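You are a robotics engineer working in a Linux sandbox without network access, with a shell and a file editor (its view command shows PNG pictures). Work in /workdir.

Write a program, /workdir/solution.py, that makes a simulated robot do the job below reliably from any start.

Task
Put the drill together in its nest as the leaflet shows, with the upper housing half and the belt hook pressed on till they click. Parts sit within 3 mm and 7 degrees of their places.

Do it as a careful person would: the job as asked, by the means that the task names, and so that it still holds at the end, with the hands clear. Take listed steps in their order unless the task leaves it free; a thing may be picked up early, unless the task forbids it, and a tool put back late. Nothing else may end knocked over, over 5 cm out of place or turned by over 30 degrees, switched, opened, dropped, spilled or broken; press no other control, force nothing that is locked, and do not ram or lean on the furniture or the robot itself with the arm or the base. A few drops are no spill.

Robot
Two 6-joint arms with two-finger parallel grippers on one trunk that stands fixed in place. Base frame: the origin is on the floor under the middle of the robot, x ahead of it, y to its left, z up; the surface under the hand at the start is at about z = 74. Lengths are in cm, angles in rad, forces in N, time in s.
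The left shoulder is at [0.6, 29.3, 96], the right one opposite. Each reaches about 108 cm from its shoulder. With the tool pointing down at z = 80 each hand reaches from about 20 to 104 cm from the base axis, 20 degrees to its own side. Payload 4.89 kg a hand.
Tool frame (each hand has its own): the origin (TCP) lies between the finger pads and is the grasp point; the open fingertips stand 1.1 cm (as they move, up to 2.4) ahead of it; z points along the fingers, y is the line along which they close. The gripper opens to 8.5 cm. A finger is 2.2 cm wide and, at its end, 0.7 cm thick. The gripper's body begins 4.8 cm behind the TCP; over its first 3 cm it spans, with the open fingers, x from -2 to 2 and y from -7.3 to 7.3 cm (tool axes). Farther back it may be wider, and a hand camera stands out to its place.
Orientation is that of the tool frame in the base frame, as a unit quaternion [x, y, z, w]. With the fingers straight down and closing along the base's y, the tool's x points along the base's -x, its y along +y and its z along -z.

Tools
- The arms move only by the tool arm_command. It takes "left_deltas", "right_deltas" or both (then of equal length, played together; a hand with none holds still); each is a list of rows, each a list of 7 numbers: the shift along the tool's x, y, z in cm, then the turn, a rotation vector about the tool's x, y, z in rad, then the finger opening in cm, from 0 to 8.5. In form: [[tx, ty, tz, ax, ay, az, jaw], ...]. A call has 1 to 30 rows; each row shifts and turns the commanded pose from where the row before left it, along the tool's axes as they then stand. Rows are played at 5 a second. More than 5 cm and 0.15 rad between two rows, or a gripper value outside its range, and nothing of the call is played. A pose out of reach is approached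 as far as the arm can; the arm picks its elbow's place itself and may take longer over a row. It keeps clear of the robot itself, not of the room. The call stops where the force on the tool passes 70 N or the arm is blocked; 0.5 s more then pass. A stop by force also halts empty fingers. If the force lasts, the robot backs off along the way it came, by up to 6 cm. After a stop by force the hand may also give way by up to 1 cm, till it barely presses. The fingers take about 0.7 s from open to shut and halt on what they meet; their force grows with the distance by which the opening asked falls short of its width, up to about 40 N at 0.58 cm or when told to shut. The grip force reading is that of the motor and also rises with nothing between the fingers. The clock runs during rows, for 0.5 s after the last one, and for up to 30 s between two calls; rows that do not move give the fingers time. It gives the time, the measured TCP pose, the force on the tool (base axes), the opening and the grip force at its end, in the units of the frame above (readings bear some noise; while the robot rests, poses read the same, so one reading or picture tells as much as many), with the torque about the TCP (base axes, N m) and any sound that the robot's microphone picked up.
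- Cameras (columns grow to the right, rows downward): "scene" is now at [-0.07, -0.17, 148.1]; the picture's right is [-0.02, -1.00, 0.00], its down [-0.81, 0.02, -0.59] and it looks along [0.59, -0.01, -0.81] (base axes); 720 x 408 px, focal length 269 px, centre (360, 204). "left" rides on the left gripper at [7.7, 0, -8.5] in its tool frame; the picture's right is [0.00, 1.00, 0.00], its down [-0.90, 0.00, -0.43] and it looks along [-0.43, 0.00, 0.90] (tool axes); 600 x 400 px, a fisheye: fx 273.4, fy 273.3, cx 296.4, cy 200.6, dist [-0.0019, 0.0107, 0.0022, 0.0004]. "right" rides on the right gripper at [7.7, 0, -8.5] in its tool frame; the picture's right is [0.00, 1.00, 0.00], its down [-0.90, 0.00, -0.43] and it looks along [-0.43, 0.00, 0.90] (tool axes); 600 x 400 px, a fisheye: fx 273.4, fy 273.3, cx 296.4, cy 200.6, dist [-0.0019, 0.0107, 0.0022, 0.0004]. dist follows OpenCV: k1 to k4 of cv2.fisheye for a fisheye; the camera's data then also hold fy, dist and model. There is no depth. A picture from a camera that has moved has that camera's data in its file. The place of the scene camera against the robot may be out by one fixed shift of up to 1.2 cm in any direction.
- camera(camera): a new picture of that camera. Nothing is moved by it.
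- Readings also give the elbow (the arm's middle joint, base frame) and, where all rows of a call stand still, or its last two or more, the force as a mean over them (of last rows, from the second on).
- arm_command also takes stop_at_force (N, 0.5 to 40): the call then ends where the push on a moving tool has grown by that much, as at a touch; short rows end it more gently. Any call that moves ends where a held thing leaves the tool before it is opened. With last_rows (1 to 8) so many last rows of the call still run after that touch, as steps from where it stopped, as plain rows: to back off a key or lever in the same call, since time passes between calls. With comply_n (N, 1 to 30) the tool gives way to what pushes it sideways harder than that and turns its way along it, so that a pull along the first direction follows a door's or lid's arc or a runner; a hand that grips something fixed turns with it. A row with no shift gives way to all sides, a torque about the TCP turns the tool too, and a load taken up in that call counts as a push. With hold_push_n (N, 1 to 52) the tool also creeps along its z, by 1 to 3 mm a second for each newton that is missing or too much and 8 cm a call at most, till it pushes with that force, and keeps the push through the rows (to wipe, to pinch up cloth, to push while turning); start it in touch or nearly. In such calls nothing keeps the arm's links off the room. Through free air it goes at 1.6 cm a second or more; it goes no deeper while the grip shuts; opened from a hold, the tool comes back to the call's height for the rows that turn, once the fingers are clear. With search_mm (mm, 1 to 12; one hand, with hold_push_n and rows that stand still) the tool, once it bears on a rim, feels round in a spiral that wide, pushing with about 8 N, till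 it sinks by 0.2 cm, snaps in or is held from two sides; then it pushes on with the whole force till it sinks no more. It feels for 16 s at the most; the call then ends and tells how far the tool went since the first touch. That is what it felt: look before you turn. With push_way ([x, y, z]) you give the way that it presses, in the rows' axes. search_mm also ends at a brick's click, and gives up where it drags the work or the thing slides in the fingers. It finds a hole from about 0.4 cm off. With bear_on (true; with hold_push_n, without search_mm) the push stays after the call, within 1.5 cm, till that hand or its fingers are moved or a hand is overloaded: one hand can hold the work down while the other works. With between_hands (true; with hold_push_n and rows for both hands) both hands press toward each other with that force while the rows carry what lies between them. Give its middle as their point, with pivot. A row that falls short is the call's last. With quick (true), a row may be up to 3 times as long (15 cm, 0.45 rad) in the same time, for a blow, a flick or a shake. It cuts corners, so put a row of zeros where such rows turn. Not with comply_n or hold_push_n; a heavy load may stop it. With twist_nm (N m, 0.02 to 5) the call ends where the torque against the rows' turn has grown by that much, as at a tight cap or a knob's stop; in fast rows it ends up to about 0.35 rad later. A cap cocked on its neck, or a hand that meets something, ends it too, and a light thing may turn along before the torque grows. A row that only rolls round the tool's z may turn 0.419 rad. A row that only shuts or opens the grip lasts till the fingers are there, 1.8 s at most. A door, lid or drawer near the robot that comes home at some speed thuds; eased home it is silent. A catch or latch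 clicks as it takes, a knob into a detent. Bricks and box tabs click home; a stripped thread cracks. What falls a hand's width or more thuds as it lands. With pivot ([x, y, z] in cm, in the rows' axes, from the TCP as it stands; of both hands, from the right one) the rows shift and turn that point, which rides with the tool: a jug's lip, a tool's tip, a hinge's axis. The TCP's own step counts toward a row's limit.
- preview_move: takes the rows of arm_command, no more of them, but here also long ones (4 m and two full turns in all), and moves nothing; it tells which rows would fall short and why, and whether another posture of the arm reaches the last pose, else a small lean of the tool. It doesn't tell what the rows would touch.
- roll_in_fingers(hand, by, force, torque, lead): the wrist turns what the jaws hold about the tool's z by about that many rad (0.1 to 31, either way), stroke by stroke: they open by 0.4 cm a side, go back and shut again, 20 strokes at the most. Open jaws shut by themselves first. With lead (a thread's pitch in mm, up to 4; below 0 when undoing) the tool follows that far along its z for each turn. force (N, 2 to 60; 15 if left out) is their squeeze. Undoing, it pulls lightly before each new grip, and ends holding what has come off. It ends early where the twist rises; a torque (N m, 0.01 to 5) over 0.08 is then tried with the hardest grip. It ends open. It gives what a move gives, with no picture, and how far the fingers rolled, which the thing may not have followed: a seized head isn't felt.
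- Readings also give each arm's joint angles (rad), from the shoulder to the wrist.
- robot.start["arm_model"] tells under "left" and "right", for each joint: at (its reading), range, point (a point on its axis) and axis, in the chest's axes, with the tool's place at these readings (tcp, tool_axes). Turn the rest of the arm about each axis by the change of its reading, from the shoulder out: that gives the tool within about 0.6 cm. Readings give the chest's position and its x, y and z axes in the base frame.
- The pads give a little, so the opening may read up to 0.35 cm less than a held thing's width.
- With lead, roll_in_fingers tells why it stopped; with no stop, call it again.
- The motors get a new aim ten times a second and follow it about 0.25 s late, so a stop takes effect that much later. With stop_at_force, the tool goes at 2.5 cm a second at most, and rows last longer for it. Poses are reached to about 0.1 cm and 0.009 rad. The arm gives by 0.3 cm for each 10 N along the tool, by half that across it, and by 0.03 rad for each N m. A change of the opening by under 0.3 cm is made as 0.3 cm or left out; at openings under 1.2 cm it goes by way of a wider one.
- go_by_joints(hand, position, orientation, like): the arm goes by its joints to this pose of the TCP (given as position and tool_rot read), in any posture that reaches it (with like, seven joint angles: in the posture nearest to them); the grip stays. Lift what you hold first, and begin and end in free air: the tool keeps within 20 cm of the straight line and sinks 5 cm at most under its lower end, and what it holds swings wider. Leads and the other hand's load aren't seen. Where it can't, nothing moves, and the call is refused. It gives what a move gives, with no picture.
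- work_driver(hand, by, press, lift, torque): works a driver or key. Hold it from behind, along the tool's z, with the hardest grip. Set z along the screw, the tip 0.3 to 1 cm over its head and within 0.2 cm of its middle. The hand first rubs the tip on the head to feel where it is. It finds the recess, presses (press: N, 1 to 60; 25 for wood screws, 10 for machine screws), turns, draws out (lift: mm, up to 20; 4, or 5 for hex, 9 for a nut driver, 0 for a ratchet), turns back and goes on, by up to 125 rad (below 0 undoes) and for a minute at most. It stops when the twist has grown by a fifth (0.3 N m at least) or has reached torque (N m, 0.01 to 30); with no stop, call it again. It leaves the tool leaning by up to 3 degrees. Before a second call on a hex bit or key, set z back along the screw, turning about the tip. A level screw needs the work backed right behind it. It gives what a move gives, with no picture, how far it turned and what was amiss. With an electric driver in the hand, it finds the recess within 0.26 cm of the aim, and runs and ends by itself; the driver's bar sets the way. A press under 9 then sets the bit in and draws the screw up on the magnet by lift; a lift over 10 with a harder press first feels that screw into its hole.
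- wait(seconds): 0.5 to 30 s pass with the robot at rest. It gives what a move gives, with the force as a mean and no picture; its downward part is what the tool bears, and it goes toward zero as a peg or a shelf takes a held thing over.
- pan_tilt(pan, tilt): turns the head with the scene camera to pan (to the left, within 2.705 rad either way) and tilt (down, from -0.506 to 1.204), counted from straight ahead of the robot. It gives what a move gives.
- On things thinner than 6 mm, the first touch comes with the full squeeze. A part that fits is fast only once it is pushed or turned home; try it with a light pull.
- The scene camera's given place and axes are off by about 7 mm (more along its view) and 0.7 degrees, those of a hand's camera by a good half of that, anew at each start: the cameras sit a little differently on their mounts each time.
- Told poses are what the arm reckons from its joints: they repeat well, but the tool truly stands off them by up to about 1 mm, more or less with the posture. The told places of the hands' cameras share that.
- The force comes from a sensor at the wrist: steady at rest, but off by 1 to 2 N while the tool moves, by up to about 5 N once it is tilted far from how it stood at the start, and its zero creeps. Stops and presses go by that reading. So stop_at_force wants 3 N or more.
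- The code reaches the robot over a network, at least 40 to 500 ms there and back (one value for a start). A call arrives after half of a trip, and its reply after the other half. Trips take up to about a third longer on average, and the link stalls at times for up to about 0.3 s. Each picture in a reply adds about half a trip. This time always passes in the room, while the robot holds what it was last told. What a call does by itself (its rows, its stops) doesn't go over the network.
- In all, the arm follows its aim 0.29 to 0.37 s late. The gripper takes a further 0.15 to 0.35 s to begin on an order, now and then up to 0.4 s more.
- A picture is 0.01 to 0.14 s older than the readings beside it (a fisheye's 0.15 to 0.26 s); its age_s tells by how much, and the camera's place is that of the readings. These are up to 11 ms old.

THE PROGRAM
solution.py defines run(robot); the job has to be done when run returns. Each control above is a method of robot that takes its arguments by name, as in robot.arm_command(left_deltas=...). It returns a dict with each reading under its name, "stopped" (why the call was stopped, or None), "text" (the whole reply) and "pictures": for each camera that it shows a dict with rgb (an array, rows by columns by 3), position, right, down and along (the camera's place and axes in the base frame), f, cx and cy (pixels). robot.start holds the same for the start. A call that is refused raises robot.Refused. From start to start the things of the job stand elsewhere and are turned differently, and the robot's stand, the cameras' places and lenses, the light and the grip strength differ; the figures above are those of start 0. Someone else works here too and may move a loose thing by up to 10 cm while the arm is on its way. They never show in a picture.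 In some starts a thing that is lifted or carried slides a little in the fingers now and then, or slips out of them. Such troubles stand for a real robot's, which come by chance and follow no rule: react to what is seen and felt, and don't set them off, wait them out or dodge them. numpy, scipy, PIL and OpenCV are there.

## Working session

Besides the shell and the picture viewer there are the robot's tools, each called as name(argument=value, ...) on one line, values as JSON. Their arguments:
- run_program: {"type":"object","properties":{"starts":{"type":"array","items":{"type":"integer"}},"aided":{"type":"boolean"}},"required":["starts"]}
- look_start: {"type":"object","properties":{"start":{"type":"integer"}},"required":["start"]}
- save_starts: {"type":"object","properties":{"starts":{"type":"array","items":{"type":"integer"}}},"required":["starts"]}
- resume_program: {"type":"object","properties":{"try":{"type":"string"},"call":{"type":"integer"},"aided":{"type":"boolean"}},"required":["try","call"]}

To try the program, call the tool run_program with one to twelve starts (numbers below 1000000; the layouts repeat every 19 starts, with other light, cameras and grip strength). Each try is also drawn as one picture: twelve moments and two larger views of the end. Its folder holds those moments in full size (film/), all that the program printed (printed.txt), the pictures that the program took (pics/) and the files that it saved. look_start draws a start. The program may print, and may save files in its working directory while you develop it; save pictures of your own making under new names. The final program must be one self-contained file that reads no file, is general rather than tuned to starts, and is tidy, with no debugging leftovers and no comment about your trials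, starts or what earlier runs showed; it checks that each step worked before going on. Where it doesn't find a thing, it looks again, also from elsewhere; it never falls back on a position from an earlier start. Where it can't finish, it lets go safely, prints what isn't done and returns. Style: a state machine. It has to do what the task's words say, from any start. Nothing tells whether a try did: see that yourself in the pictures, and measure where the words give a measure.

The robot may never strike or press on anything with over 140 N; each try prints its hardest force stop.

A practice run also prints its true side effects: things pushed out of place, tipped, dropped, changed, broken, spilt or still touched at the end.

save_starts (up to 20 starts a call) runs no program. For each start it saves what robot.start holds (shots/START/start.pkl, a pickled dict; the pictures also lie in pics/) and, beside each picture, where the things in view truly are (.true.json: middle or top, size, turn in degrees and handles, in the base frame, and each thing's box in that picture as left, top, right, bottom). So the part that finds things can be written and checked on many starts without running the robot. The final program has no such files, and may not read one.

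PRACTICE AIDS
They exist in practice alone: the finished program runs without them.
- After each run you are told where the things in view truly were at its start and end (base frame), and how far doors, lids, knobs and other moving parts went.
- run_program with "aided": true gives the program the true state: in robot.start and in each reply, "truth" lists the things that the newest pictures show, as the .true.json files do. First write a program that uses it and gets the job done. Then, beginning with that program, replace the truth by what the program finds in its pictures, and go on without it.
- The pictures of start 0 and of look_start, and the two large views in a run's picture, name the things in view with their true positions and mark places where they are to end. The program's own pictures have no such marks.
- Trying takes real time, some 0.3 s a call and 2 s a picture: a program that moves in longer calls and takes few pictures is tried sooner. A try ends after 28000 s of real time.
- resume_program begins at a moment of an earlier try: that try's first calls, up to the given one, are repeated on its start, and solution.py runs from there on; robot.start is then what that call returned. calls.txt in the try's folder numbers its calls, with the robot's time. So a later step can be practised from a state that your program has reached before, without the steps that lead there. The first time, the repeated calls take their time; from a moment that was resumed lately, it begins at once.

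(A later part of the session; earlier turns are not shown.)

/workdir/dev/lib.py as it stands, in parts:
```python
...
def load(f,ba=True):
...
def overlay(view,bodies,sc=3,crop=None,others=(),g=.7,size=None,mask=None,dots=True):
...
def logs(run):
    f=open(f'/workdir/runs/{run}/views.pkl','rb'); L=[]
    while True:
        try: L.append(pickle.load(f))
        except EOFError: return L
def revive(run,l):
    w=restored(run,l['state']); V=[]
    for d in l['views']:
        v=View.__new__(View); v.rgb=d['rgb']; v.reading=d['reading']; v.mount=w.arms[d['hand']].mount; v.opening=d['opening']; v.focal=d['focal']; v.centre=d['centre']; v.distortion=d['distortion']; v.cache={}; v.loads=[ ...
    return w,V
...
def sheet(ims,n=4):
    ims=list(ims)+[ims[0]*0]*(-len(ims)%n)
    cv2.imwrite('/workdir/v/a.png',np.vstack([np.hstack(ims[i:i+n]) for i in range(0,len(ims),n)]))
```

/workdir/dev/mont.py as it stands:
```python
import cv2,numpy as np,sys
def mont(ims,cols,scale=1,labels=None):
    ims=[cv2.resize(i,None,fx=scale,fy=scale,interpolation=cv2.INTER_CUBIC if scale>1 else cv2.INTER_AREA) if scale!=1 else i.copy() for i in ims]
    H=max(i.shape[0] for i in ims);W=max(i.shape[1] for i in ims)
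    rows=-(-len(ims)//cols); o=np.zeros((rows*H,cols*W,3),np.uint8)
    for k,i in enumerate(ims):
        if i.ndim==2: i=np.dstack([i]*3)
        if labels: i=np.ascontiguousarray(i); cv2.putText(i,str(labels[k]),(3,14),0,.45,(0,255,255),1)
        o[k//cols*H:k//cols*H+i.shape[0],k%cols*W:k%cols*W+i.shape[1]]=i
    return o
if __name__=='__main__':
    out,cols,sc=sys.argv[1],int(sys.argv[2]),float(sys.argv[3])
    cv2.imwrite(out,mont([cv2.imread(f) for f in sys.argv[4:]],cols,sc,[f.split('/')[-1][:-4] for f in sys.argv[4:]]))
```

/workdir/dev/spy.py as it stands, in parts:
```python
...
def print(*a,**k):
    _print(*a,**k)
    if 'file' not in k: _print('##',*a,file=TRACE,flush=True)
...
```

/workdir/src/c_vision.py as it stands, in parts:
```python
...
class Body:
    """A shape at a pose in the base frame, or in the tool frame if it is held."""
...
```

```bash
cd /workdir && ls runs/027_start24 | head -50; cat runs/027_start24/printed.txt | tail; sed -n 320,360p runs/027_start24/calls.txt | cut -c1-220; grep -h "pop" runs/*/trace.txt | cut -c1-200; grep -h "base upper" runs/*/trace.txt; grep -h "touch belt" runs/*/trace.txt; grep -h "heard" runs/*/trace.txt | sed 's/.*heard/heard/' | sort | uniq -c
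```

```text
calls.txt
film
film.png
pics
printed.txt
solution.py
state_114.pkl
state_123.pkl
state_143.pkl
state_152.pkl
state_173.pkl
state_18.pkl
state_182.pkl
state_207.pkl
state_216.pkl
state_233.pkl
state_242.pkl
state_260.pkl
state_269.pkl
state_295.pkl
state_296.pkl
state_306.pkl
state_325.pkl
state_326.pkl
state_38.pkl
state_43.pkl
state_60.pkl
state_69.pkl
state_89.pkl
state_98.pkl
trace.txt
views.pkl
speed trigger: in place
motor controller: in place
terminal block: in place
lamp module: in place
gear selector: in place
reversing bar: in place
upper housing half: in place
belt hook: not in place yet
belt hook: in place
The drill is put together.
320 742.9 s arm_command
321 743.0 s camera
322 745.0 s arm_command
323 746.2 s arm_command
324 747.4 s arm_command
325 748.6 s arm_command
326 750.3 s arm_command
327 753.1 s arm_command
328 755.9 s arm_command
329 758.7 s arm_command
330 760.7 s arm_command
331 777.7 s arm_command
332 780.9 s arm_command
333 782.5 s arm_command
334 784.2 s arm_command
335 786.4 s arm_command
336 788.9 s arm_command
337 789.0 s camera
338 793.8 s arm_command
339 793.9 s camera
340 797.2 s arm_command
341 801.1 s arm_command
342 802.5 s arm_command
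343 803.7 s arm_command
344 804.9 s arm_command
345 806.1 s arm_command
346 807.3 s arm_command
347 809.8 s arm_command
348 812.5 s arm_command
349 815.3 s arm_command
350 817.0 s arm_command
351 818.8 s arm_command
352 821.4 s arm_command
353 824.6 s arm_command
354 824.7 s camera
355 829.6 s arm_command
356 829.7 s camera
357 835.2 s arm_command
   NEW 331 {'the right tool went since the first touch': [0.02, -0.36, 0.05], 'heard': 'pop'}
331 search belt off=[-0.11 -0.24 -0.18] | right joints allow a turn about the tool's z of: [2.618, -3.491] the right tool went since the first touch: [0.02, -0.36, 0.05] heard: pop
343 base upper moved=[-0.02  0.07 -0.  ] | e-t[-0.14 -0.02  0.03] t0
438 base upper moved=[-0.14 -0.03  0.  ] | e-t[-0.28 -0.04  0.1 ] t0
364 base upper moved=[-0.05  0.01 -0.  ] | e-t[-0.08 -0.01  0.1 ] t0
485 base upper moved=[-0.04  0.05  0.  ] | e-t[-0.17  0.08 -0.04] t0
456 base upper moved=[-0.01  0.01  0.  ] | e-t[0.01 0.03 0.01] t0
321 base upper moved=[0.21 0.01 0.  ] | e-t[0.26 0.16 0.04] t0
378 base upper moved=[-0.05 -0.01  0.  ] | e-t[-0.04 -0.    0.08] t0
401 base upper moved=[-0.1   0.02 -0.  ] | e-t[-0.05  0.04  0.01] t0
348 base upper moved=[-0.04  0.01  0.  ] | e-t[-0.07 -0.1   0.07] t0
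347 touch belt left=0.39 stopped=True force=[-0.4  1.4  1.3]
441 touch belt left=0.32 stopped=True force=[0.1 1.8 0.3]
367 touch belt left=0.19 stopped=True force=[ 0.5  0.9 -0.9]
490 touch belt left=0.33 stopped=True force=[ 0.8 -0.1  0.2]
460 touch belt left=0.17 stopped=True force=[0.7 0.8 1.5]
326 touch belt left=0.58 stopped=True force=[-0.4  0.1  1.2]
381 touch belt left=0.16 stopped=True force=[-0.5 -0.6  3.2]
403 touch belt left=0.17 stopped=True force=[-0.2 -0.3  2.1]
352 touch belt left=0.19 stopped=True force=[1.1 0.1 2.3]
      1 heard': 'pop'}
     18 heard': 'snap'}
      1 heard: pop
      2 heard: snap
```

```bash
cd /workdir && cat dev/lib.py | head -60; export OMP_NUM_THREADS=1 OPENBLAS_NUM_THREADS=1; cat > dev/t30.py <<'E'
import sys,pickle
f=open(f'/workdir/runs/{sys.argv[1]}/views.pkl','rb')
L=[]
while True:
    try: L.append(pickle.load(f))
    except EOFError: break
for e in L:
    if e['n']>=int(sys.argv[2]):
        print(e['n'],e['tag'],e['name'])
        for k,t in e['truth'].items():
            if any(s in k for s in('housing','hook','nest')): print('    ',k,{a:b for a,b in t.items() if a not in('name','box')})
E
python dev/t30.py 027_start24 290 | cut -c1-250
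```

```text
import sys,pickle,glob,json,os
sys.path.insert(0,'/workdir/dev')
for _f in sorted(glob.glob('/workdir/src/*.py')): exec(compile(open(_f).read(),_f,'exec'))
def note(*a,**k): pass
from mont import mont
np.set_printoptions(precision=3,suppress=True,linewidth=160)
def load(f,ba=True):
    L=pickle.load(open(f'/workdir/runs/{f}/log.pkl','rb')); M={'left':Mount(),'right':Mount()}
    V=[]
    for l in L:
        v=View(l['pic'],M[l['hand']],l['w']); v.tag=l['tag']; v.truth={t['name']:t for t in l['truth'] or []}; v.l=l; V.append(v)
    if os.path.exists(f'/workdir/runs/{f}/cal.pkl'):
        C=pickle.load(open(f'/workdir/runs/{f}/cal.pkl','rb'))
        for h in M: M[h].pose=C[h][0]
        for v in V: v.F=C[v.l['hand']][1]
    elif os.path.exists(f'/workdir/runs/{f}/mount.pkl'): V[0].mount.pose=pickle.load(open(f'/workdir/runs/{f}/mount.pkl','rb'))
    elif ba and os.path.exists(f'/workdir/runs/{f}/ba.pkl'):
        x=pickle.load(open(f'/workdir/runs/{f}/ba.pkl','rb'))[0]
        if np.linalg.norm(x[:3])<1: V[0].mount.pose=pose_of(x[:3],spin(x[3:]))
    return V
def gam(i,g=.7): return (255*(i/255.)**g).astype(np.uint8)
def overlay(view,bodies,sc=3,crop=None,others=(),g=.7,size=None,mask=None,dots=True):
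    im=gam(view.rgb,g)[...,::-1]
    if crop is not None:
        c,r=crop; c=np.asarray(c); px=view.pixels(c); rp=int(r*273/np.linalg.norm(c-view.eye))+1; x0,y0=int(px[0])-rp,int(px[1])-rp
        if size: sc=size/(2*rp)
        im=cv2.warpAffine(im,np.array([[sc,0,-x0*sc+(sc-1)/2],[0,sc,-y0*sc+(sc-1)/2]]),(int(round(2*rp*sc)),)*2,flags=cv2.INTER_CUBIC)
    else: x0=y0=0; im=cv2.resize(im,None,fx=sc,fy=sc,interpolation=cv2.INTER_CUBIC)
    im=np.ascontiguousarray(im)
    for k,b in enumerate(bodies):
        s=edges_in_view(view,b,list(others)+list(bodies))
        for p in (view.pixels(carry(b.pose_in(view),b.shape.points[s]))-[x0,y0])*sc+(sc-1)/2:
            cv2.circle(im,(int(p[0]*16),int(p[1]*16)),12 if sc>2 else 6,[(255,0,255),(0,255,0),(255,255,0),(0,0,255)][k%4],-1,shift=4)
    return im
def fitparams(make,th,groups,reaches=(4,3,2,1.5,1.5),mounts=(),sig=.3,fixed=(),lens=False,verbose=True,mask=None):
    """make(th)->Shape ; groups: list of (views, body, leeway, others). Optimises shape parameters, poses, mounts."""
    th=dict(th); names=[k for k in th if k not in fixed]; th0=dict(th); nb=len(groups); pri=[g[1].pose.copy() for g in groups]
    spread=np.concatenate([g[2] for g in groups]+[leeway(.6,.6,.7,.7)]*len(mounts)+[np.full(len(names),sig)]+([np.array([3,3,3,.02])] if lens else []))
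    K=1/np.maximum(spread,1e-5)**2; k0=6*(nb+len(mounts)); tot=np.zeros(4)
    for reach in reaches:
        sh=make(th); dS=[(make({**th,n:th[n]+1e-3}).segments-sh.segments)/1e-3 for n in names]
        dP=np.array([d[sh.index,0]*(1-sh.share[:,None])+d[sh.index,1]*sh.share[:,None] for d in dS]).reshape(len(names),len(sh.index),3)
        R=[];Mi=[];W=[]
        for i,(views,b,_,others) in enumerate(groups):
            b.shape=sh
            for v in views:
                s=edges_in_view(v,b,others)
                if len(s)<4: continue
                pose=b.pose_in(v); pts,px,n,sl=edge_geometry(v,pose,sh,s); off,sure=edge_offsets(v,px,n,reach)
                row=np.zeros((len(s),len(spread))); fr=v.tool[:3,:3] if b.held else np.eye(3)
                row[:,6*i:6*i+6]=np.c_[sl@fr,np.cross(pts-pose[:3,3],sl)@fr]
                if v.mount in mounts:
                    k=6*(nb+list(mounts).index(v.mount)); fr=v.told[:3,:3]; row[:,k:k+6]=-np.c_[sl@fr,np.cross(pts-v.eye,sl)@fr]
                row[:,k0:k0+len(names)]=np.einsum('pnk,nk->np',dP[:,s],sl@pose[:3,:3])
                if lens:
                    d=px-v.centre; row[:,-4:]=np.c_[n,(d*n).sum(1)/273,(d*n).sum(1)*(d**2).sum(1)/273**2]
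                R.append(row);Mi.append(off);W.append(sure*.5)
        R=np.vstack(R);Mi=np.concatenate(Mi);W=np.concatenate(W)
        drift=np.concatenate([step_between(p,g[1].pose) for p,g in zip(pri,groups)]+[step_between(np.eye(4),m.pose) for m in mounts]+[np.array([th[n]-th0[n] for n in names])]+([tot] if lens else []))
        st=np.zeros(len(spread))
292 in hand upper housing half
     lower housing half {'centre': [80.0, 3.8, 77.1], 'size': [12.4, 20.2, 4.5], 'yaw': -90.0, 'tilt': 0, 'foot_top_z': [74.8, 79.3]}
     upper housing half {'centre': [79.8, 3.9, 86.0], 'size': [12.4, 20.0, 4.6], 'yaw': -90.0, 'tilt': 0, 'foot_top_z': [83.6, 88.3]}
     belt hook {'centre': [64.3, 4.0, 74.7], 'size': [1.7, 5.7, 1.4], 'yaw': -61.0, 'tilt': 0, 'foot_top_z': [74.0, 75.4]}
292 base lower housing half
     lower housing half {'centre': [80.0, 3.8, 77.1], 'size': [12.4, 20.2, 4.5], 'yaw': -90.0, 'tilt': 0, 'foot_top_z': [74.8, 79.3]}
     upper housing half {'centre': [79.8, 3.9, 86.0], 'size': [12.4, 20.0, 4.6], 'yaw': -90.0, 'tilt': 0, 'foot_top_z': [83.6, 88.3]}
     belt hook {'centre': [64.3, 4.0, 74.7], 'size': [1.7, 5.7, 1.4], 'yaw': -61.0, 'tilt': 0, 'foot_top_z': [74.0, 75.4]}
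306 seat upper housing half
     lower housing half {'centre': [80.0, 3.8, 77.1], 'size': [12.4, 20.2, 4.5], 'yaw': -90.0, 'tilt': 0, 'foot_top_z': [74.8, 79.3]}
     upper housing half {'centre': [79.9, 3.8, 81.1], 'size': [12.4, 20.0, 4.6], 'yaw': -90.0, 'tilt': 0, 'foot_top_z': [78.8, 83.5]}
     belt hook {'centre': [64.3, 4.0, 74.7], 'size': [1.7, 5.7, 1.4], 'yaw': -61.0, 'tilt': 0, 'foot_top_z': [74.0, 75.4]}
311 measure belt hook
     lower housing half {'centre': [80.0, 3.8, 77.1], 'size': [12.4, 20.2, 4.5], 'yaw': -90.0, 'tilt': 0, 'foot_top_z': [74.8, 79.3]}
     upper housing half {'centre': [79.9, 3.8, 81.1], 'size': [12.4, 20.0, 4.6], 'yaw': -90.0, 'tilt': 0, 'foot_top_z': [78.8, 83.5]}
     belt hook {'centre': [64.3, 4.0, 74.7], 'size': [1.7, 5.7, 1.4], 'yaw': -61.0, 'tilt': 0, 'foot_top_z': [74.0, 75.4]}
321 in hand belt hook
     lower housing half {'centre': [80.0, 3.8, 77.1], 'size': [12.4, 20.2, 4.5], 'yaw': -90.0, 'tilt': 0, 'foot_top_z': [74.8, 79.3]}
     upper housing half {'centre': [79.9, 3.8, 81.1], 'size': [12.4, 20.0, 4.6], 'yaw': -90.0, 'tilt': 0, 'foot_top_z': [78.8, 83.5]}
     belt hook {'centre': [73.2, 3.8, 86.2], 'size': [1.7, 5.7, 1.4], 'yaw': -90.0, 'tilt': 1, 'foot_top_z': [85.4, 86.9]}
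321 base upper housing half
     lower housing half {'centre': [80.0, 3.8, 77.1], 'size': [12.4, 20.2, 4.5], 'yaw': -90.0, 'tilt': 0, 'foot_top_z': [74.8, 79.3]}
     upper housing half {'centre': [79.9, 3.8, 81.1], 'size': [12.4, 20.0, 4.6], 'yaw': -90.0, 'tilt': 0, 'foot_top_z': [78.8, 83.5]}
     belt hook {'centre': [73.2, 3.8, 86.2], 'size': [1.7, 5.7, 1.4], 'yaw': -90.0, 'tilt': 1, 'foot_top_z': [85.4, 86.9]}
339 seat belt hook
     lower housing half {'centre': [79.9, 3.7, 77.1], 'size': [12.4, 20.2, 4.5], 'yaw': -90.0, 'tilt': 0, 'foot_top_z': [74.8, 79.3]}
     upper housing half {'centre': [79.9, 3.7, 81.3], 'size': [12.4, 20.0, 4.6], 'yaw': -90.0, 'tilt': 0, 'foot_top_z': [78.9, 83.6]}
     belt hook {'centre': [73.2, 3.9, 83.7], 'size': [1.7, 5.7, 1.4], 'yaw': -87.0, 'tilt': 6, 'foot_top_z': [82.7, 84.6]}
356 seat belt hook
     lower housing half {'centre': [80.0, 3.7, 77.1], 'size': [12.4, 20.2, 4.5], 'yaw': -90.0, 'tilt': 0, 'foot_top_z': [74.8, 79.3]}
     upper housing half {'centre': [79.9, 3.8, 81.3], 'size': [12.4, 20.0, 4.6], 'yaw': -90.0, 'tilt': 0, 'foot_top_z': [78.9, 83.6]}
     belt hook {'centre': [73.2, 3.8, 83.7], 'size': [1.7, 5.7, 1.4], 'yaw': -89.0, 'tilt': 0, 'foot_top_z': [83.0, 84.4]}
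```

View /workdir/runs/027_start24/film.png

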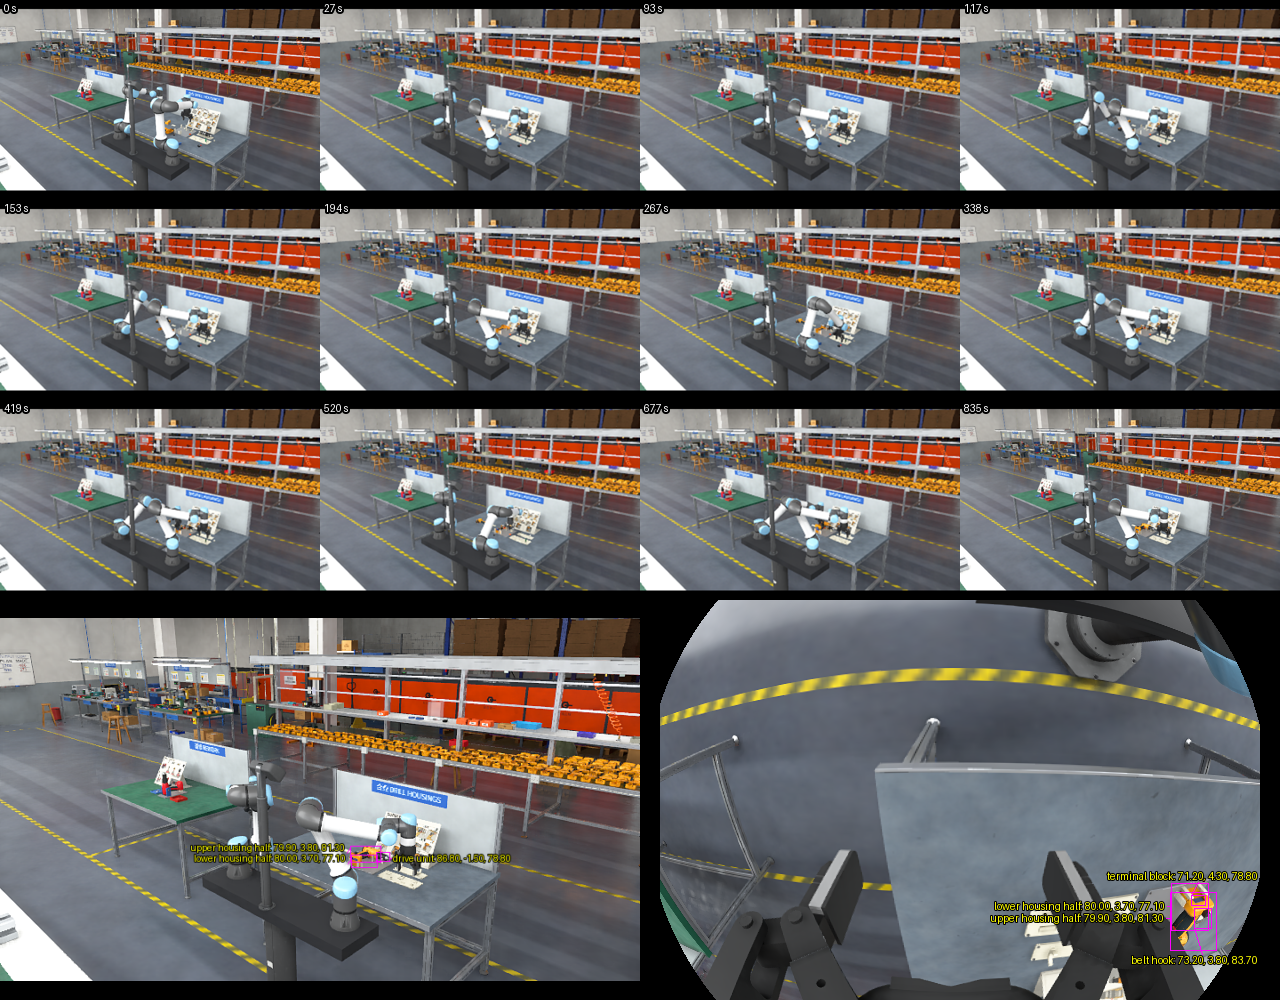

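```bash
cd /workdir; cat src/b_models.py
```

```text
# ----------------------------------------------------------------------------
# Models of the hand, the fixtures and the parts.
# ----------------------------------------------------------------------------

def finger_reach(opening):
    """How far the fingertips stand ahead of the TCP; they swing out as they close."""
    return np.sqrt(5.715 ** 2 - (opening / 2 - 0.6) ** 2) - 3.28


def hand_solids(opening):
    half, tip = opening / 2, finger_reach(opening)
    solids = [prism([(-3.4, -12), (-4.2, -7.5), (-2.2, -4.7), (2.2, -4.7), (4.2, -7.5), (3.4, -12)],
                    -2.1, 2.1, "black", axis=0)]
    for s in (-1, 1):
        solids += [
            box(about(1.1), sorted((s * half, s * (half + 0.66))), (tip - 3.74, tip), "black"),
            prism([(s * (half + 0.7), tip - 0.5), (s * (half + 1.35), tip - 0.7),
                   (s * (half + 1.5), tip - 3.75), (s * (half + 0.7), tip - 3.75)], -0.8, 0.8, "black", axis=0),
            prism([(s * (half + 0.2), tip - 3.7), (s * (half + 1.4), tip - 3.4), (s * 2.2, -7.2),
                   (s * 0.7, -7.2)], -2, 2, "black", axis=0),
            prism([(s * (half + 1.0), tip - 3.7), (s * (half + 3.0), tip - 3.8), (s * 7.0, -8),
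                   (s * 5.2, -8)], -1.6, 1.6, "black", axis=0)]
    return solids


@functools.lru_cache(maxsize=None)
def hand_shape(opening):
    """The gripper with its camera and wrist, for keeping clear of things."""
    bulk = [prism(circle(4.2, count=8), -30, -9.5, "black"),
            box((3, 9.8), about(1.5), (-11.8, -8.2), "black"),
            box((-5.6, -3), about(1.8), (-12, -8.4), "black")]
    return Shape(hand_solids(opening) + bulk, spacing=0.5, patch=2.5)


def pads_shape(opening):
    """The fingers with the edges of their pads, which the camera always has in sight."""
    solids = hand_solids(opening)
    for i, solid in enumerate(solids):
        solid.shown = i in (1, 5)
    return Shape([s for s in solids if s.corners[:, 0].max() > 1], spacing=0.15, patch=3)


def leaflet_shape():
    return Shape([prism([(-9.65, 0), (9.65, 0), (3.8, 26.5)], -21, 21, "paper", axis=0)],
                 spacing=1.0, patch=2.0)


def post(axis, face, side, middle, half):
    """A post of the nest: its chamfered face stands at `face`, its back towards `side`."""
    outline = [(face, 0.7), (face, 4.57), (face + 0.4 * side, 5.18),
               (face + 0.81 * side, 5.18), (face + 0.81 * side, 0.7)]
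    return prism(outline, *about(half, middle), "cream", axis=axis)


def walls(xs, ys, top, width=0.22):
    """The four walls of a pocket on the tray, from its inside."""
    wide = np.add(xs, (-width, width))
    sides = [(wide, (ys[0] - width, ys[0])), (wide, (ys[1], ys[1] + width)),
             ((wide[0], xs[0]), ys), ((xs[1], wide[1]), ys)]
    return [box(*side, (0.5, top), "cream") for side in sides]


def saddle(xs, middle, radius, axis_height, floor):
    """A half ring on a block, which bears the drive unit."""
    angles = np.radians(np.linspace(-172, -8, 6))
    ring = np.c_[np.cos(angles), np.sin(angles)]
    inner, outer = (ring * r + (middle, axis_height) for r in (radius, radius + 0.8))
    pieces = [prism([inner[i], inner[i + 1], outer[i + 1], outer[i]], *xs, "cream", axis=0)
              for i in range(5)]
    return pieces + [box(xs, about(2.25, middle), (floor, axis_height - radius), "cream")]


BENCH = ((-63, 69), (-35, 37))
CHAMFER = 0.09      # The plates rise by this much over their visible edges.
PLATES = [((-9.2, 15.19), (-11.29, 12.32), 0.7, "plate"),
          ((18, 44.96), (-10.68, -0.3), 0.52, "cream"),
          ((19.69, 41.27), (3.92, 11.1), 0.52, "cream")]


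def fixture_shape():
    """The nest, the tray and the cradle, which are bolted down together."""
    solids = [box(xs, ys, (0, top), colour) for xs, ys, top, colour in PLATES]
    solids += [box(np.add(xs, (0.3, -0.3)), np.add(ys, (0.3, -0.3)), (0, top + CHAMFER), colour, shown=False)
               for xs, ys, top, colour in PLATES]
    solids += [box(about(0.35, x), about(0.35, y), (top, top + 0.25), "metal", shown=False)
               for xs, ys, top, _ in PLATES
               for x, y in rectangle(np.add(xs, (0.8, -0.8)), np.add(ys, (0.8, -0.8)))]
    solids += [post(1, -5.27, -1, -8.52, 0.75), post(1, 3.66, 1, -8.52, 0.75),
               post(1, -7.08, -1, 7.33, 1.0), post(0, -9.74, -1, -4.1, 0.7),
               post(0, -9.74, -1, 2.49, 0.7), post(0, 10.4, 1, -1.61, 1.0),
               post(0, 4.43, -1, 3.79, 0.61),
               box((-2.61, -0.62), (5.91, 8.7), (0.7, 1.42), "cream"),
               box((3.48, 4.09), (6.15, 8.5), (0.7, 1.69), "cream"),
               box((-23.8, -17.8), (5.4, 8.25), (0, 0.65), "cream"),
               box(about(0.93, 41.47), about(0.63, -7.95), (0.5, 1.9), "cream")]
    solids += saddle((9.8, 11), 7.33, 2.15, 4.8, 0.7)
    solids += saddle((22.3, 23.3), 7.5, 1.95, 3.6, 0.5) + saddle((36.2, 37.2), 7.5, 2.15, 3.6, 0.5)
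    for xs, ys in [((20.85, 23.15), (-4.95, -2.0)), ((30.4, 32.62), (-5.5, -1.87)),
                   ((38.05, 41.92), (-3.78, -2.22)), ((26.35, 27.7), (-9.1, -7.45)),
                   ((34.18, 36.82), (-8.62, -7.92))]:
        solids += walls(xs, ys, 1.0)
    return Shape(solids, spacing=0.5, patch=1.0)


BARREL = [(-6.2, 5.15, 8.6, 2.0), (-5.8, 4.27, 9.45, 2.52), (-4.58, 3.95, 9.74, 3.11),
          (-2, 3.86, 9.85, 3.3), (2, 3.9, 9.8, 3.2), (4.5, 4.06, 9.66, 2.95),
          (5.7, 4.24, 9.46, 2.75), (6.2, 4.46, 9.22, 2.42)]
HANDLE = [(4.2, -2.9, 2.45, 2.63), (2.85, -2.47, 1.5, 2.18), (-0.4, -3.2, 1, 2.3),
          (-3.3, -3.77, 0.22, 2.16), (-5.1, -3.96, 0.22, 2.21), (-6.5, -4.1, 1, 2.82)]
FOOT = [(-6.2, -4.05, 1.7, 2.8), (-7.05, -4.2, 3.6, 3.45), (-8.1, -4.35, 4.41, 4.0),
        (-10.14, -4.35, 4.41, 4.0)]


def lower_half_shape():
    """The open half. Its inside counts as filled up to the rims of the pockets."""
    solids = []
    for axis, stations, power in ((0, BARREL, 2.6), (1, HANDLE, 2.55), (1, FOOT, 6.2)):
        below = [(place, a, b, 0.4 - height) for place, a, b, height in stations]
        solids += loft(axis, below, power, ["orange"] * (len(below) - 1), base=-0.4, shown=False)
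    rims = [[(-6.11, 8.56), (-5.71, 9.32), (-4.6, 9.6), (-2, 9.71), (0.4, 9.72)],
            [(3.2, 9.58), (4.5, 9.52), (5.7, 9.33), (6.15, 9.11)],
            [(6.15, 4.57), (5.7, 4.37), (4.5, 4.2), (0.45, 4)],
            [(-2, 3.99), (-4.51, 4.08), (-5.72, 4.38), (-6.12, 5.09)],
            [(-2.67, 3.85), (-2.33, 2.84), (-3.3, -1.41), (-3.63, -3.3), (-3.96, -6.4),
             (-4.21, -8.11), (-4.23, -10), (-2.35, -10.02)],
            [(2.1, 3.9), (1.36, 2.84)],
            [(1.08, 1.45), (0.86, -0.39), (0.08, -3.3), (0.08, -5.12), (0.86, -6.51)],
            [(3.54, -7.16), (4.27, -8.12), (4.28, -10), (2.4, -10.01)]]
    pockets = [((-1.92, 0.34), (0.21, 3.07)), ((-2.71, -0.56), (-4.55, -0.97)),
               ((-2.45, 1.3), (-9.5, -8.01)), ((2.29, 3.54), (-9.23, -7.67)),
               ((0.6, 3.09), (9.38, 9.89))]
    lines = [e for rim in rims for e in strip(rim, 0.29, 0)]
    lines += [e for xs, ys in pockets for e in frame(xs, ys, 0.15, -0.38)]
    for pin in ((-3.87, 4.58), (-1.78, -5.65), (-3.36, -8.74)):
        solids.append(prism(circle(0.25, pin, 6), -0.4, 0.5, "orange", shown=False))
        lines += line(circle(0.39, pin, 8), 0, True)
    return Shape(solids, lines, spacing=0.25, patch=0.7)


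def upper_half_shape():
    solids = loft(0, BARREL, 2.6, ["dark"] * 2 + ["orange"] * 5, seams=(2, 7))
    solids += loft(1, HANDLE, 2.55, ["orange"] + ["dark"] * 3 + ["orange"], seams=(1, 4))
    solids += loft(1, FOOT, 6.2, ["orange"] * 3, seams=(3,))
    solids.append(box((-0.33, 0.54), (-9.31, -8.5), (3.9, 4.55), "orange"))
    stripe = [(2.85, -1.21, 0.2, 2.11), (-0.4, -1.88, -0.36, 2.3), (-3.3, -2.51, -1.05, 2.14),
              (-5.1, -2.62, -1.12, 2.1)]
    solids += loft(1, [(y, a, b, 0.2) for y, a, b, _ in stripe], 9, ["orange"] * 3, base=2.1, shown=False)
    lines = line([(a, y, z) for y, a, _, z in stripe]) + line([(b, y, z) for y, _, b, z in stripe])
    lines += line(rectangle((-0.88, 2.11), (6.53, 7.41)), 3.28, True)
    lines += line(circle(0.24, (-1.77, -5.64), 6), 2.43, True)
    lines += line(circle(0.24, (-3.38, -8.76), 6), 3.9, True)
    for x in -3.95 + 0.54 * np.arange(4):
        lines += strip([(x, 5.95), (x, 7.8)], 0.22, 3.21)
    return Shape(solids, lines, spacing=0.25, patch=0.7)


def drive_shape():
    pieces = [(-9.6, 1.8, 1.8, "black"), (-8.94, 1.8, 1.8, "metal"), (-7.37, 1.8, 1.8, "metal"),
              (-5.64, 1.8, 1.8, "metal"), (-5.3, 2.25, 2.25, "black"), (-2.78, 2.25, 2.25, "metal"),
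              (-1.82, 2.25, 2.25, "black"), (-0.85, 1.79, 1.79, "metal"), (0.97, 2.52, 2.28, "black"),
              (3.3, 2.1, 2.07, "black"), (7.78, 1.6, 0.55, "metal")]
    ends = [piece[0] for piece in pieces[1:]] + [8.95]
    return Shape([cone((x, end), (first, last), colour)
                  for (x, first, last, colour), end in zip(pieces, ends)], spacing=0.4, patch=0.8)


def trigger_shape():
    button = [(1.45, -0.9), (1.96, -0.9), (2.2, -0.66), (2.2, 1.05), (1.96, 1.29), (1.45, 1.29),
              (1.21, 1.05), (1.21, -0.66)]
    return Shape([box((-2.25, -0.22), about(1.32), about(0.93), "black"),
                  box((-1.96, -0.53), (-1.01, 0.4), (0.93, 0.96), "metal"),
                  box((-0.22, 1.21), (0.19, 0.84), about(0.15), "metal"),
                  prism(button, -0.45, 0.45, "red", smooth=True)], spacing=0.15)


def controller_shape():
    fins = [box(about(1.0), about(0.09, 0.517 * i), (0.08, 0.88), "metal") for i in range(-3, 4)]
    return Shape([box(about(1.0), about(1.7), (-0.87, -0.06), "green"),
                  box(about(1.0), about(1.68), (-0.06, 0.08), "metal")] + fins, spacing=0.2)


def terminal_shape():
    strips = [box(about(0.12, x), about(0.63), about(1.02), "gold") for x in (-1.2, -0.4, 0.4, 1.2)]
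    return Shape([box(about(1.76), about(0.62), about(1.37), "blue")] + strips, spacing=0.2)


def lamp_shape():
    return Shape([box(about(0.53), about(0.675), about(0.92), "white"),
                  box(about(0.54), about(0.31), about(0.31), "yellow")], spacing=0.12)


def selector_shape():
    return Shape([box(about(1.175), (-0.45, 0), about(0.85), "ember"),
                  box(about(0.56), (0, 0.45), about(0.28), "ember")], spacing=0.15)


def bar_shape():
    return Shape([box(about(0.49), about(0.29), about(2.74), "green"),
                  box(about(0.71), about(0.43), about(0.55), "green")], spacing=0.2)


def hook_shape():
    strap = [(-1.38, 0.56), (0.47, 0.56), (1.67, -0.56), (2.07, -0.56), (2.86, 0.08)]
    return Shape([box(about(0.84), (-2.86, -1.38), (-0.7, 0.6), "black")]
                 + [prism([a, b, (b[0], b[1] - 0.1), (a[0], a[1] - 0.1)], -0.71, 0.71, "metal", axis=0)
                    for a, b in zip(strap, strap[1:])], spacing=0.15)
```

```bash
cd /workdir && sed -n 60,200p dev/lib.py; cat dev/t22.py dev/t11.py; cat src/c_vision.py
```

```text
        st=np.zeros(len(spread))
        for sc in (.7*reach,.4*reach,.3*reach):
            w=W/(1+((Mi-R@st)/sc)**2)**2; H=(R.T*w)@R+np.diag(K); st=np.linalg.solve(H,R.T@(w*Mi)-K*drift)
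        for t,c in zip([g[1] for g in groups]+list(mounts),st[:k0].reshape(-1,6)): t.pose=nudged(t.pose,c)
        for n,d in zip(names,st[k0:]): th[n]+=d
        if lens:
            tot+=st[-4:]
            for v in {id(v):v for g in groups for v in g[0]}.values(): v.centre=v.centre+st[-4:-2]; v.focal=v.focal+st[-2]; v.distortion=v.distortion+[st[-1],0,0,0]
    sh=make(th)
    for g in groups: g[1].shape=sh
    if verbose:
        sd=np.sqrt(np.diag(np.linalg.inv(H)))[k0:]
        print('res',np.median(abs(Mi[W>.3])).round(2),'n',len(Mi),'lens',tot if lens else '')
        print(', '.join(f"{n}={th[n]:.2f}"+('?' if e>.03 else '') for n,e in zip(names,sd)))
        for g in groups: print(' pose',g[1].pose[:3,3],Rotation.from_matrix(g[1].pose[:3,:3]).as_euler('xyz',degrees=True))
        for m in mounts: print(' mount',m.pose[:3,3],np.degrees(step_between(np.eye(4),m.pose)[3:]))
    return th
RUNS=[r.split('/')[-1] for r in sorted(glob.glob('/workdir/runs/01[012]_start*'),key=lambda r:int(r.split('start')[1]))]
def err(p,pose,t):
    c=carry(pose,p.shape.middle); d=c-t['centre']
    best=None
    for tw in p.twins:
        R=(pose@tw)[:3,:3]; tilt=np.degrees(np.arccos(np.clip(R[2,2],-1,1))); yaw=(heading(R[:,0])-t['yaw']+180)%360-180
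        if 'drive' in p.name: tilt=t['tilt']
        if abs(R[2,0])>.9: yaw=0
        e=abs(tilt-t['tilt'])+abs(yaw)
        if best is None or e<best[0]: best=(e,tilt-t['tilt'],yaw)
    return d,best[1],best[2]
class FakeRobot:
    class Refused(Exception): pass
    def __init__(s): s.start=pickle.load(open('/workdir/shots/0/start.pkl','rb'))
def restored(run,n):
    d=pickle.load(open(f'/workdir/runs/{run}/state_{n}.pkl','rb')) if isinstance(n,int) else n
    w=Job(FakeRobot()); P=w.scene.parts
    if d['plan']:
        a,p,g,wd,o,t,f=d['plan'][:7]; w.plan=Plan(w.arms[a],P[p],Grip(g,wd,d['plan'][7] if len(d['plan'])>7 else carry(g,(0,0,finger_reach(wd)-.4)),0,f),o,t,f)
    for a,(p,b,o,j,l) in zip(w.arms,d['m']):
        a.mount.pose,a.mount.bias,a.offset,a.jaw=p,b,o,j
        if l is not None: a.load=Body(w.plan.part.shape,l,True)
    for b,(p,f,s,l) in zip([w.scene.fixture,w.scene.leaflet]+P,d['b']): b.pose,b.found,b.seated,b.last_seen=p,f,s,l
    w.part=None if d['part'] is None else P[d['part']]; w.final=d['final']
    if 'r' in d: w.arms[0].readings.update(d['r'])
    return w
def put_arm(arm,pose,width=None):
    arm.offset=np.zeros(6); p=shift(*-arm.mount.bias)@pose
    arm.readings[arm.name+'_position']=p[:3,3]; arm.readings[arm.name+'_tool_rot']=Rotation.from_matrix(p[:3,:3]).as_quat()
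    if width is not None: arm.readings[arm.name+'_grip_width']=width
def logs(run):
    f=open(f'/workdir/runs/{run}/views.pkl','rb'); L=[]
    while True:
        try: L.append(pickle.load(f))
        except EOFError: return L
def revive(run,l):
    w=restored(run,l['state']); V=[]
    for d in l['views']:
        v=View.__new__(View); v.rgb=d['rgb']; v.reading=d['reading']; v.mount=w.arms[d['hand']].mount; v.opening=d['opening']; v.focal=d['focal']; v.centre=d['centre']; v.distortion=d['distortion']; v.cache={}; v.loads=[]; V.append(v)
    return w,V
def pics(run,M=None):
    M=M or {'left':Mount(),'right':Mount()}; V=[]
    for f in sorted(glob.glob(f'/workdir/runs/{run}*/pics/*.json')):
        h=f[:-5].split('_')[-1]
        if h not in M: continue
        d=json.load(open(f)); d['rgb']=cv2.imread(f[:-5]+'.png')[...,::-1].copy(); V.append(View(d,M[h],8.5))
    return V
def shots(run,w,lo,hi,opening=8.5):
    """views of the camera calls lo<n<=hi"""
    C=[int(l.split()[0]) for l in open(f'/workdir/runs/{run}/calls.txt') if 'camera' in l]
    F=[f for f in sorted(glob.glob(f'/workdir/runs/{run}/pics/*.json'),key=lambda f:int(f.split('/')[-1].split('_')[0])) if not f.split('/')[-1].startswith('000')]
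    C=C[len(C)-len(F):]; V=[]
    for n,f in zip(C,F):
        if lo<n<=hi:
            d=json.load(open(f)); d['rgb']=cv2.imread(f[:-5]+'.png')[...,::-1].copy(); V.append(View(d,w.arms[int('right' in f)].mount,opening))
    return V
def sheet(ims,n=4):
    ims=list(ims)+[ims[0]*0]*(-len(ims)%n)
    cv2.imwrite('/workdir/v/a.png',np.vstack([np.hstack(ims[i:i+n]) for i in range(0,len(ims),n)]))
from lib import *
run=sys.argv[1]; ims=[]
for l in logs(run):
    if l['tag']=='in hand' and l['n'] in map(int,sys.argv[2].split(',')):
        w,V=revive(run,l); v=V[0]; p=w.plan.part; arm=w.plan.arm
        t=l['truth'][p.name]; print(l['n'],{k:x for k,x in t.items() if k!='box'},'w',v.opening)
        e=inverse(v.tool)@l['pose']; 
        print('exp',carry(l['pose'],p.shape.middle),heading(l['pose'][:3,0]),'meas',carry(v.tool@arm.load.pose,p.shape.middle),heading((v.tool@arm.load.pose)[:3,0]))
        ims+=[overlay(v,[Body(p.shape,e,True)],sc=1.3),overlay(v,[Body(p.shape,arm.load.pose,True)],sc=1.3)]
sheet(ims,2)
from lib import *
run=sys.argv[1]; ims=[]
for l in logs(run):
    if l['tag']==sys.argv[2] and sys.argv[3] in l['name']:
        w,V=revive(run,l); p=[q for q in w.scene.parts if q.name==l['name']][0]
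        print(l['n'],{k:v for k,v in l['truth'][p.name].items() if k!='box'})
        for v in V:
            b=Body(p.shape,l['pose'])
            ims+=[overlay(v,[],crop=(b.middle,p.shape.radius+1),size=640),overlay(v,[b],crop=(b.middle,p.shape.radius+1),size=640,others=w.scene.bodies(p))]
ims=ims[:4]
cv2.imwrite('v/a.png',mont(ims,2) if False else np.vstack([np.hstack(ims[i:i+2]) for i in range(0,len(ims),2)]))

# ----------------------------------------------------------------------------
# Pictures, and fitting shapes to their edges.
# ----------------------------------------------------------------------------

TOOL_IN_CAMERA = inverse(pose_of((7.7, 0, -8.5), np.array(
    [[0, 1, 0], unit([-0.9022, 0, -0.4313]), unit([-0.4313, 0, 0.9022])]).T))
OPPONENT = np.float32([[0.33, 0.34, 0.33], [0.6, -0.6, 0], [0.3, 0.3, -0.6]])


class Mount:
    """Where a hand's camera truly sits, relative to where it is told to be, and the
    small shift that makes this arm's readings agree with the other's."""

    def __init__(self):
        self.pose = np.eye(4)
        self.bias = np.zeros(3)
        self.rays = None


class View:
    """One picture of a hand's fisheye camera."""

    def __init__(self, picture, mount, opening, loads=()):
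        self.rgb, self.mount, self.opening, self.loads = picture["rgb"], mount, opening, list(loads)
        u, _, vt = np.linalg.svd(np.array([picture[k] for k in ("right", "down", "along")]))
        self.reading = pose_of(picture["position"], (u @ vt).T)
        self.focal = np.float32([picture["f"], picture.get("fy", picture["f"])])
        self.centre = np.float32([picture["cx"], picture["cy"]])
        self.distortion = np.float32(picture.get("dist", np.zeros(4)))
        self.cache = {}

    @property
    def told(self):
        return shift(*self.mount.bias) @ self.reading

    @property
    def tool(self):
        return self.told @ TOOL_IN_CAMERA

    @property
    def camera(self):
        return self.told @ self.mount.pose

    @property
    def eye(self):
        return self.camera[:3, 3]

    def image_of(self, local):
        """The pixels of points given in the camera's frame."""
        off_axis = np.hypot(local[..., 0], local[..., 1]) + 1e-9
        angle = np.arctan2(off_axis, local[..., 2])
        k, square = self.distortion, angle * angle
        bent = angle * (1 + square * (k[0] + square * (k[1] + square * (k[2] + square * k[3]))))
        return local[..., :2] * (bent / off_axis)[..., None] * self.focal + self.centre

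    def pixels(self, points):
        return self.image_of(carry(inverse(self.camera), points))

    def local_rays(self):
        """The direction of each pixel in the camera's frame."""
        if self.mount.rays is None:
            flat = (np.indices(self.rgb.shape[1::-1]).T - self.centre) / self.focal
            bent = np.linalg.norm(flat, axis=-1, keepdims=True) + 1e-9
            angle, k = bent, self.distortion
            for _ in range(6):
                square = angle * angle
                angle = bent / (1 + square * (k[0] + square * (k[1] + square * (k[2] + square * k[3]))))
            self.mount.rays = np.float32(np.concatenate([flat / bent * np.sin(angle), np.cos(angle)], -1))
        return self.mount.rays

    @staticmethod
    def sample(image, pixels, blend=cv2.INTER_LINEAR):
        """The image's values at an array of pixels; 0 outside the image."""
        flat = pixels.reshape(-1, 2).astype(np.float32)
        count = len(flat)
        grid = np.zeros((count // 512 + 1, 512, 2), np.float32)
        grid.reshape(-1, 2)[:count] = flat
        values = cv2.remap(image, grid, None, blend)
        return values.reshape(-1, *image.shape[2:])[:count].reshape(pixels.shape[:-1] + image.shape[2:])

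    def remembered(self, key, make):
        if key not in self.cache:
            self.cache[key] = make()
        return self.cache[key]

    def lit(self):
        """The mask of pixels within the lens's circle."""
        def make():
            mask = np.zeros(self.rgb.shape[:2], np.uint8)
            cv2.circle(mask, tuple(int(c) for c in self.centre), 296, 1, -1)
            mask[:2] = mask[-2:] = mask[:, :2] = mask[:, -2:] = 0
            return mask
        return self.remembered("lit", make)

    def outline(self, solids, pose, grow):
        """The mask of pixels that the solids cover."""
        mask = np.zeros(self.rgb.shape[:2], np.uint8)
        for solid in solids:
            ends = np.array([e[:2] for e in solid.edges])
            points = np.concatenate([ends[:, 0] + t * (ends[:, 1] - ends[:, 0]) for t in (0, 0.5, 1)])
            pixels = self.pixels(carry(pose, points)).clip(-2000, 2000)
            cv2.fillConvexPoly(mask, cv2.convexHull(np.int32(pixels * 8)), 1, shift=3)
        return cv2.dilate(mask, np.ones((2 * grow + 1,) * 2, np.uint8))

    def free(self):
        """The mask of pixels that the hand does not cover."""
        def make():
            return self.lit() & (1 - self.outline(hand_solids(self.opening), self.tool, 2))
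        return self.remembered(("free", self.mount.pose.round(2).tobytes()), make)

    def gradients(self, blur):
        """The gradients of brightness and of two colour differences, along u and v."""
        def make():
            image = cv2.GaussianBlur(self.rgb.astype(np.float32) @ OPPONENT.T, (0, 0), blur)
            return [cv2.Scharr(image, -1, *way) / 32 for way in ((1, 0), (0, 1))]
        return self.remembered(("gradients", blur), make)

    def edge_fields(self):
        """The cosine and sine of twice the gradient's direction, fading off the edges."""
        def make():
            gu, gv = self.gradients(0.7)
            cos, sin = (gu * gu - gv * gv).sum(2), 2 * (gu * gv).sum(2)
            ridge = cv2.dilate(np.hypot(cos, sin), np.ones((3, 3), np.uint8)) + 16
            return cos / ridge, sin / ridge
        return self.remembered("edges", make)

    def edge_strength(self, pixels, normals, blur):
        """How strong an edge across the given normals is at the pixels."""
        gu, gv = (self.sample(g, pixels) for g in self.gradients(blur))
        nu, nv = normals[..., :1].astype(np.float32), normals[..., 1:].astype(np.float32)
        across, along = gu * nu + gv * nv, gv * nu - gu * nv
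        return np.sqrt((across * across - along * along).sum(-1).clip(0))


class Body:
    """A shape at a pose in the base frame, or in the tool frame if it is held."""

    def __init__(self, shape, pose, held=False, name=None):
        self.shape, self.pose, self.held, self.name = shape, np.array(pose), held, name

    def pose_in(self, view):
        return view.tool @ self.pose if self.held else self.pose

    @property
    def position(self):
        return self.pose[:3, 3]

    @property
    def middle(self):
        return carry(self.pose, self.shape.middle)

    def lowest(self):
        return carry(self.pose, self.shape.corners)[:, 2].min()


def unhidden(view, points, others):
    """Which points in the base frame none of the other bodies hides in the view."""
    clear = np.ones(len(points), bool)
    eye = view.eye
    sight = unit(points - eye)
    for other in others:
        pose = other.pose_in(view)
        towards = pose[:3, 3] - eye
        near = clear & (np.linalg.norm(np.cross(sight, towards), axis=1) < other.shape.radius)
        if near.any():
            back = inverse(pose)
            clear[near] = ~other.shape.hides(carry(back, points[near]), carry(back, eye))
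    return clear


def edges_in_view(view, body, others=()):
    """The indices of the body's edge points that the view shows."""
    pose = body.pose_in(view)
    seen = body.shape.edges_seen(carry(inverse(pose), view.eye))
    points = carry(pose, body.shape.points[seen])
    mask = view.lit() if body.name == "fingers" else view.free()
    inside = view.sample(mask, view.pixels(points), cv2.INTER_NEAREST) > 0
    seen, points = seen[inside], points[inside]
    return seen[unhidden(view, points, [o for o in others if o is not body])]


def edge_geometry(view, pose, shape, seen):
    """For edge points: their places, pixels, normals in the picture, and the
    gradient in space of their pixel along that normal."""
    points = carry(pose, shape.points[seen])
    moved = view.pixels(points + np.vstack([np.zeros(3), 0.01 * np.eye(3)])[:, None])
    slopes = (moved[1:] - moved[0]) / 0.01
    tangents = np.einsum("nk,knj->nj", shape.tangents[seen] @ pose[:3, :3].T, slopes)
    normals = unit(tangents)[:, ::-1] * [1, -1]
    return points, moved[0], normals, np.einsum("knj,nj->nk", slopes, normals)


def edge_offsets(view, pixels, normals, reach):
    """How far along each normal the likeliest edge lies, and how sure that is."""
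    blur = 0.7 if reach < 5 else 1.2
    step = max(0.5, reach / 12)
    along = np.arange(-reach - step, reach + 1.5 * step, step)
    strength = view.edge_strength(pixels[:, None] + along[:, None] * normals[:, None],
                                  normals[:, None], blur)
    before, middle, after = strength[:, :-2], strength[:, 1:-1], strength[:, 2:]
    peak = (middle >= before) & (middle > after)
    merit = peak * middle / (middle + 12) * np.exp(-(along[1:-1] / reach) ** 2)
    best = merit.argmax(1)
    rows = np.arange(len(best))
    a, b, c = before[rows, best], middle[rows, best], after[rows, best]
    offsets = along[1:-1][best] + step * 0.5 * (a - c) / np.minimum(a - 2 * b + c, -1e-6)
    return offsets, peak[rows, best] * b * b / (b * b + 25)


def fit(views, bodies, leeways, reaches=(4, 3, 2, 2, 1.5), others=(), mounts=(), priors=None):
    """Move the bodies, and the given camera mounts, till their edges lie on those in
    the views. leeways and priors tell how far each body may be from which pose."""
    priors = priors or [b.pose.copy() for b in bodies]
    spread = np.concatenate(list(leeways) + [leeway(0.6, 0.6, 0.7, 0.7)] * len(mounts))
    stiffness = 1 / np.maximum(spread, 1e-5) ** 2
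    seen = {}
    for round_, reach in enumerate(reaches):
        rows, misses, weights = [], [], []
        for (i, body), (j, view) in itertools.product(enumerate(bodies), enumerate(views)):
            if round_ % 3 == 0:
                seen[i, j] = edges_in_view(view, body, list(others) + list(bodies))
            if len(seen[i, j]) < 4:
                continue
            pose = body.pose_in(view)
            points, pixels, normals, slopes = edge_geometry(view, pose, body.shape, seen[i, j])
            offsets, sure = edge_offsets(view, pixels, normals, reach)
            row = np.zeros((len(points), len(spread)))
            frame = view.tool[:3, :3] if body.held else np.eye(3)
            row[:, 6 * i:6 * i + 6] = np.c_[slopes @ frame, np.cross(points - pose[:3, 3], slopes) @ frame]
            if view.mount in mounts:
                k = 6 * (len(bodies) + list(mounts).index(view.mount))
                frame = view.told[:3, :3]
                row[:, k:k + 6] = -np.c_[slopes @ frame, np.cross(points - view.eye, slopes) @ frame]
            rows.append(row)
            misses.append(offsets)
            weights.append(sure * 0.5)
        if not rows:
            return
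        rows, misses, weights = np.vstack(rows), np.concatenate(misses), np.concatenate(weights)
        drift = np.concatenate([step_between(p, b.pose) for p, b in zip(priors, bodies)]
                               + [step_between(np.eye(4), m.pose) for m in mounts])
        step = np.zeros(len(spread))
        for scale in (0.7 * reach, 0.4 * reach, 0.3 * reach):
            weight = weights / (1 + ((misses - rows @ step) / scale) ** 2) ** 2
            step = np.linalg.solve((rows.T * weight) @ rows + np.diag(stiffness),
                                   rows.T @ (weight * misses) - stiffness * drift)
        for thing, change in zip(list(bodies) + list(mounts), step.reshape(-1, 6)):
            thing.pose = nudged(thing.pose, change)
```

```bash
cd /workdir && export OMP_NUM_THREADS=1 OPENBLAS_NUM_THREADS=1; cat > dev/t31.py <<'E'
from lib import *
ims=[]
for run in sys.argv[1].split(','):
  for l in logs(run):
    if l['tag']=='base' and 'upper' in l['name']:
        w,V=revive(run,l); v=V[0]; p=w.scene.upper; arm=w.plan.arm
        print(run,arm.name,(v.eye-p.middle))
        ims+=[overlay(v,[Body(p.shape,l['pose']),arm.load],sc=1.6)]
sheet(ims,1)
E
cd dev && python t31.py 027_start24,027_start25
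```

```text
027_start24 right [-16.604   0.087  15.051]
027_start25 right [-16.726  -0.035  15.79 ]
```

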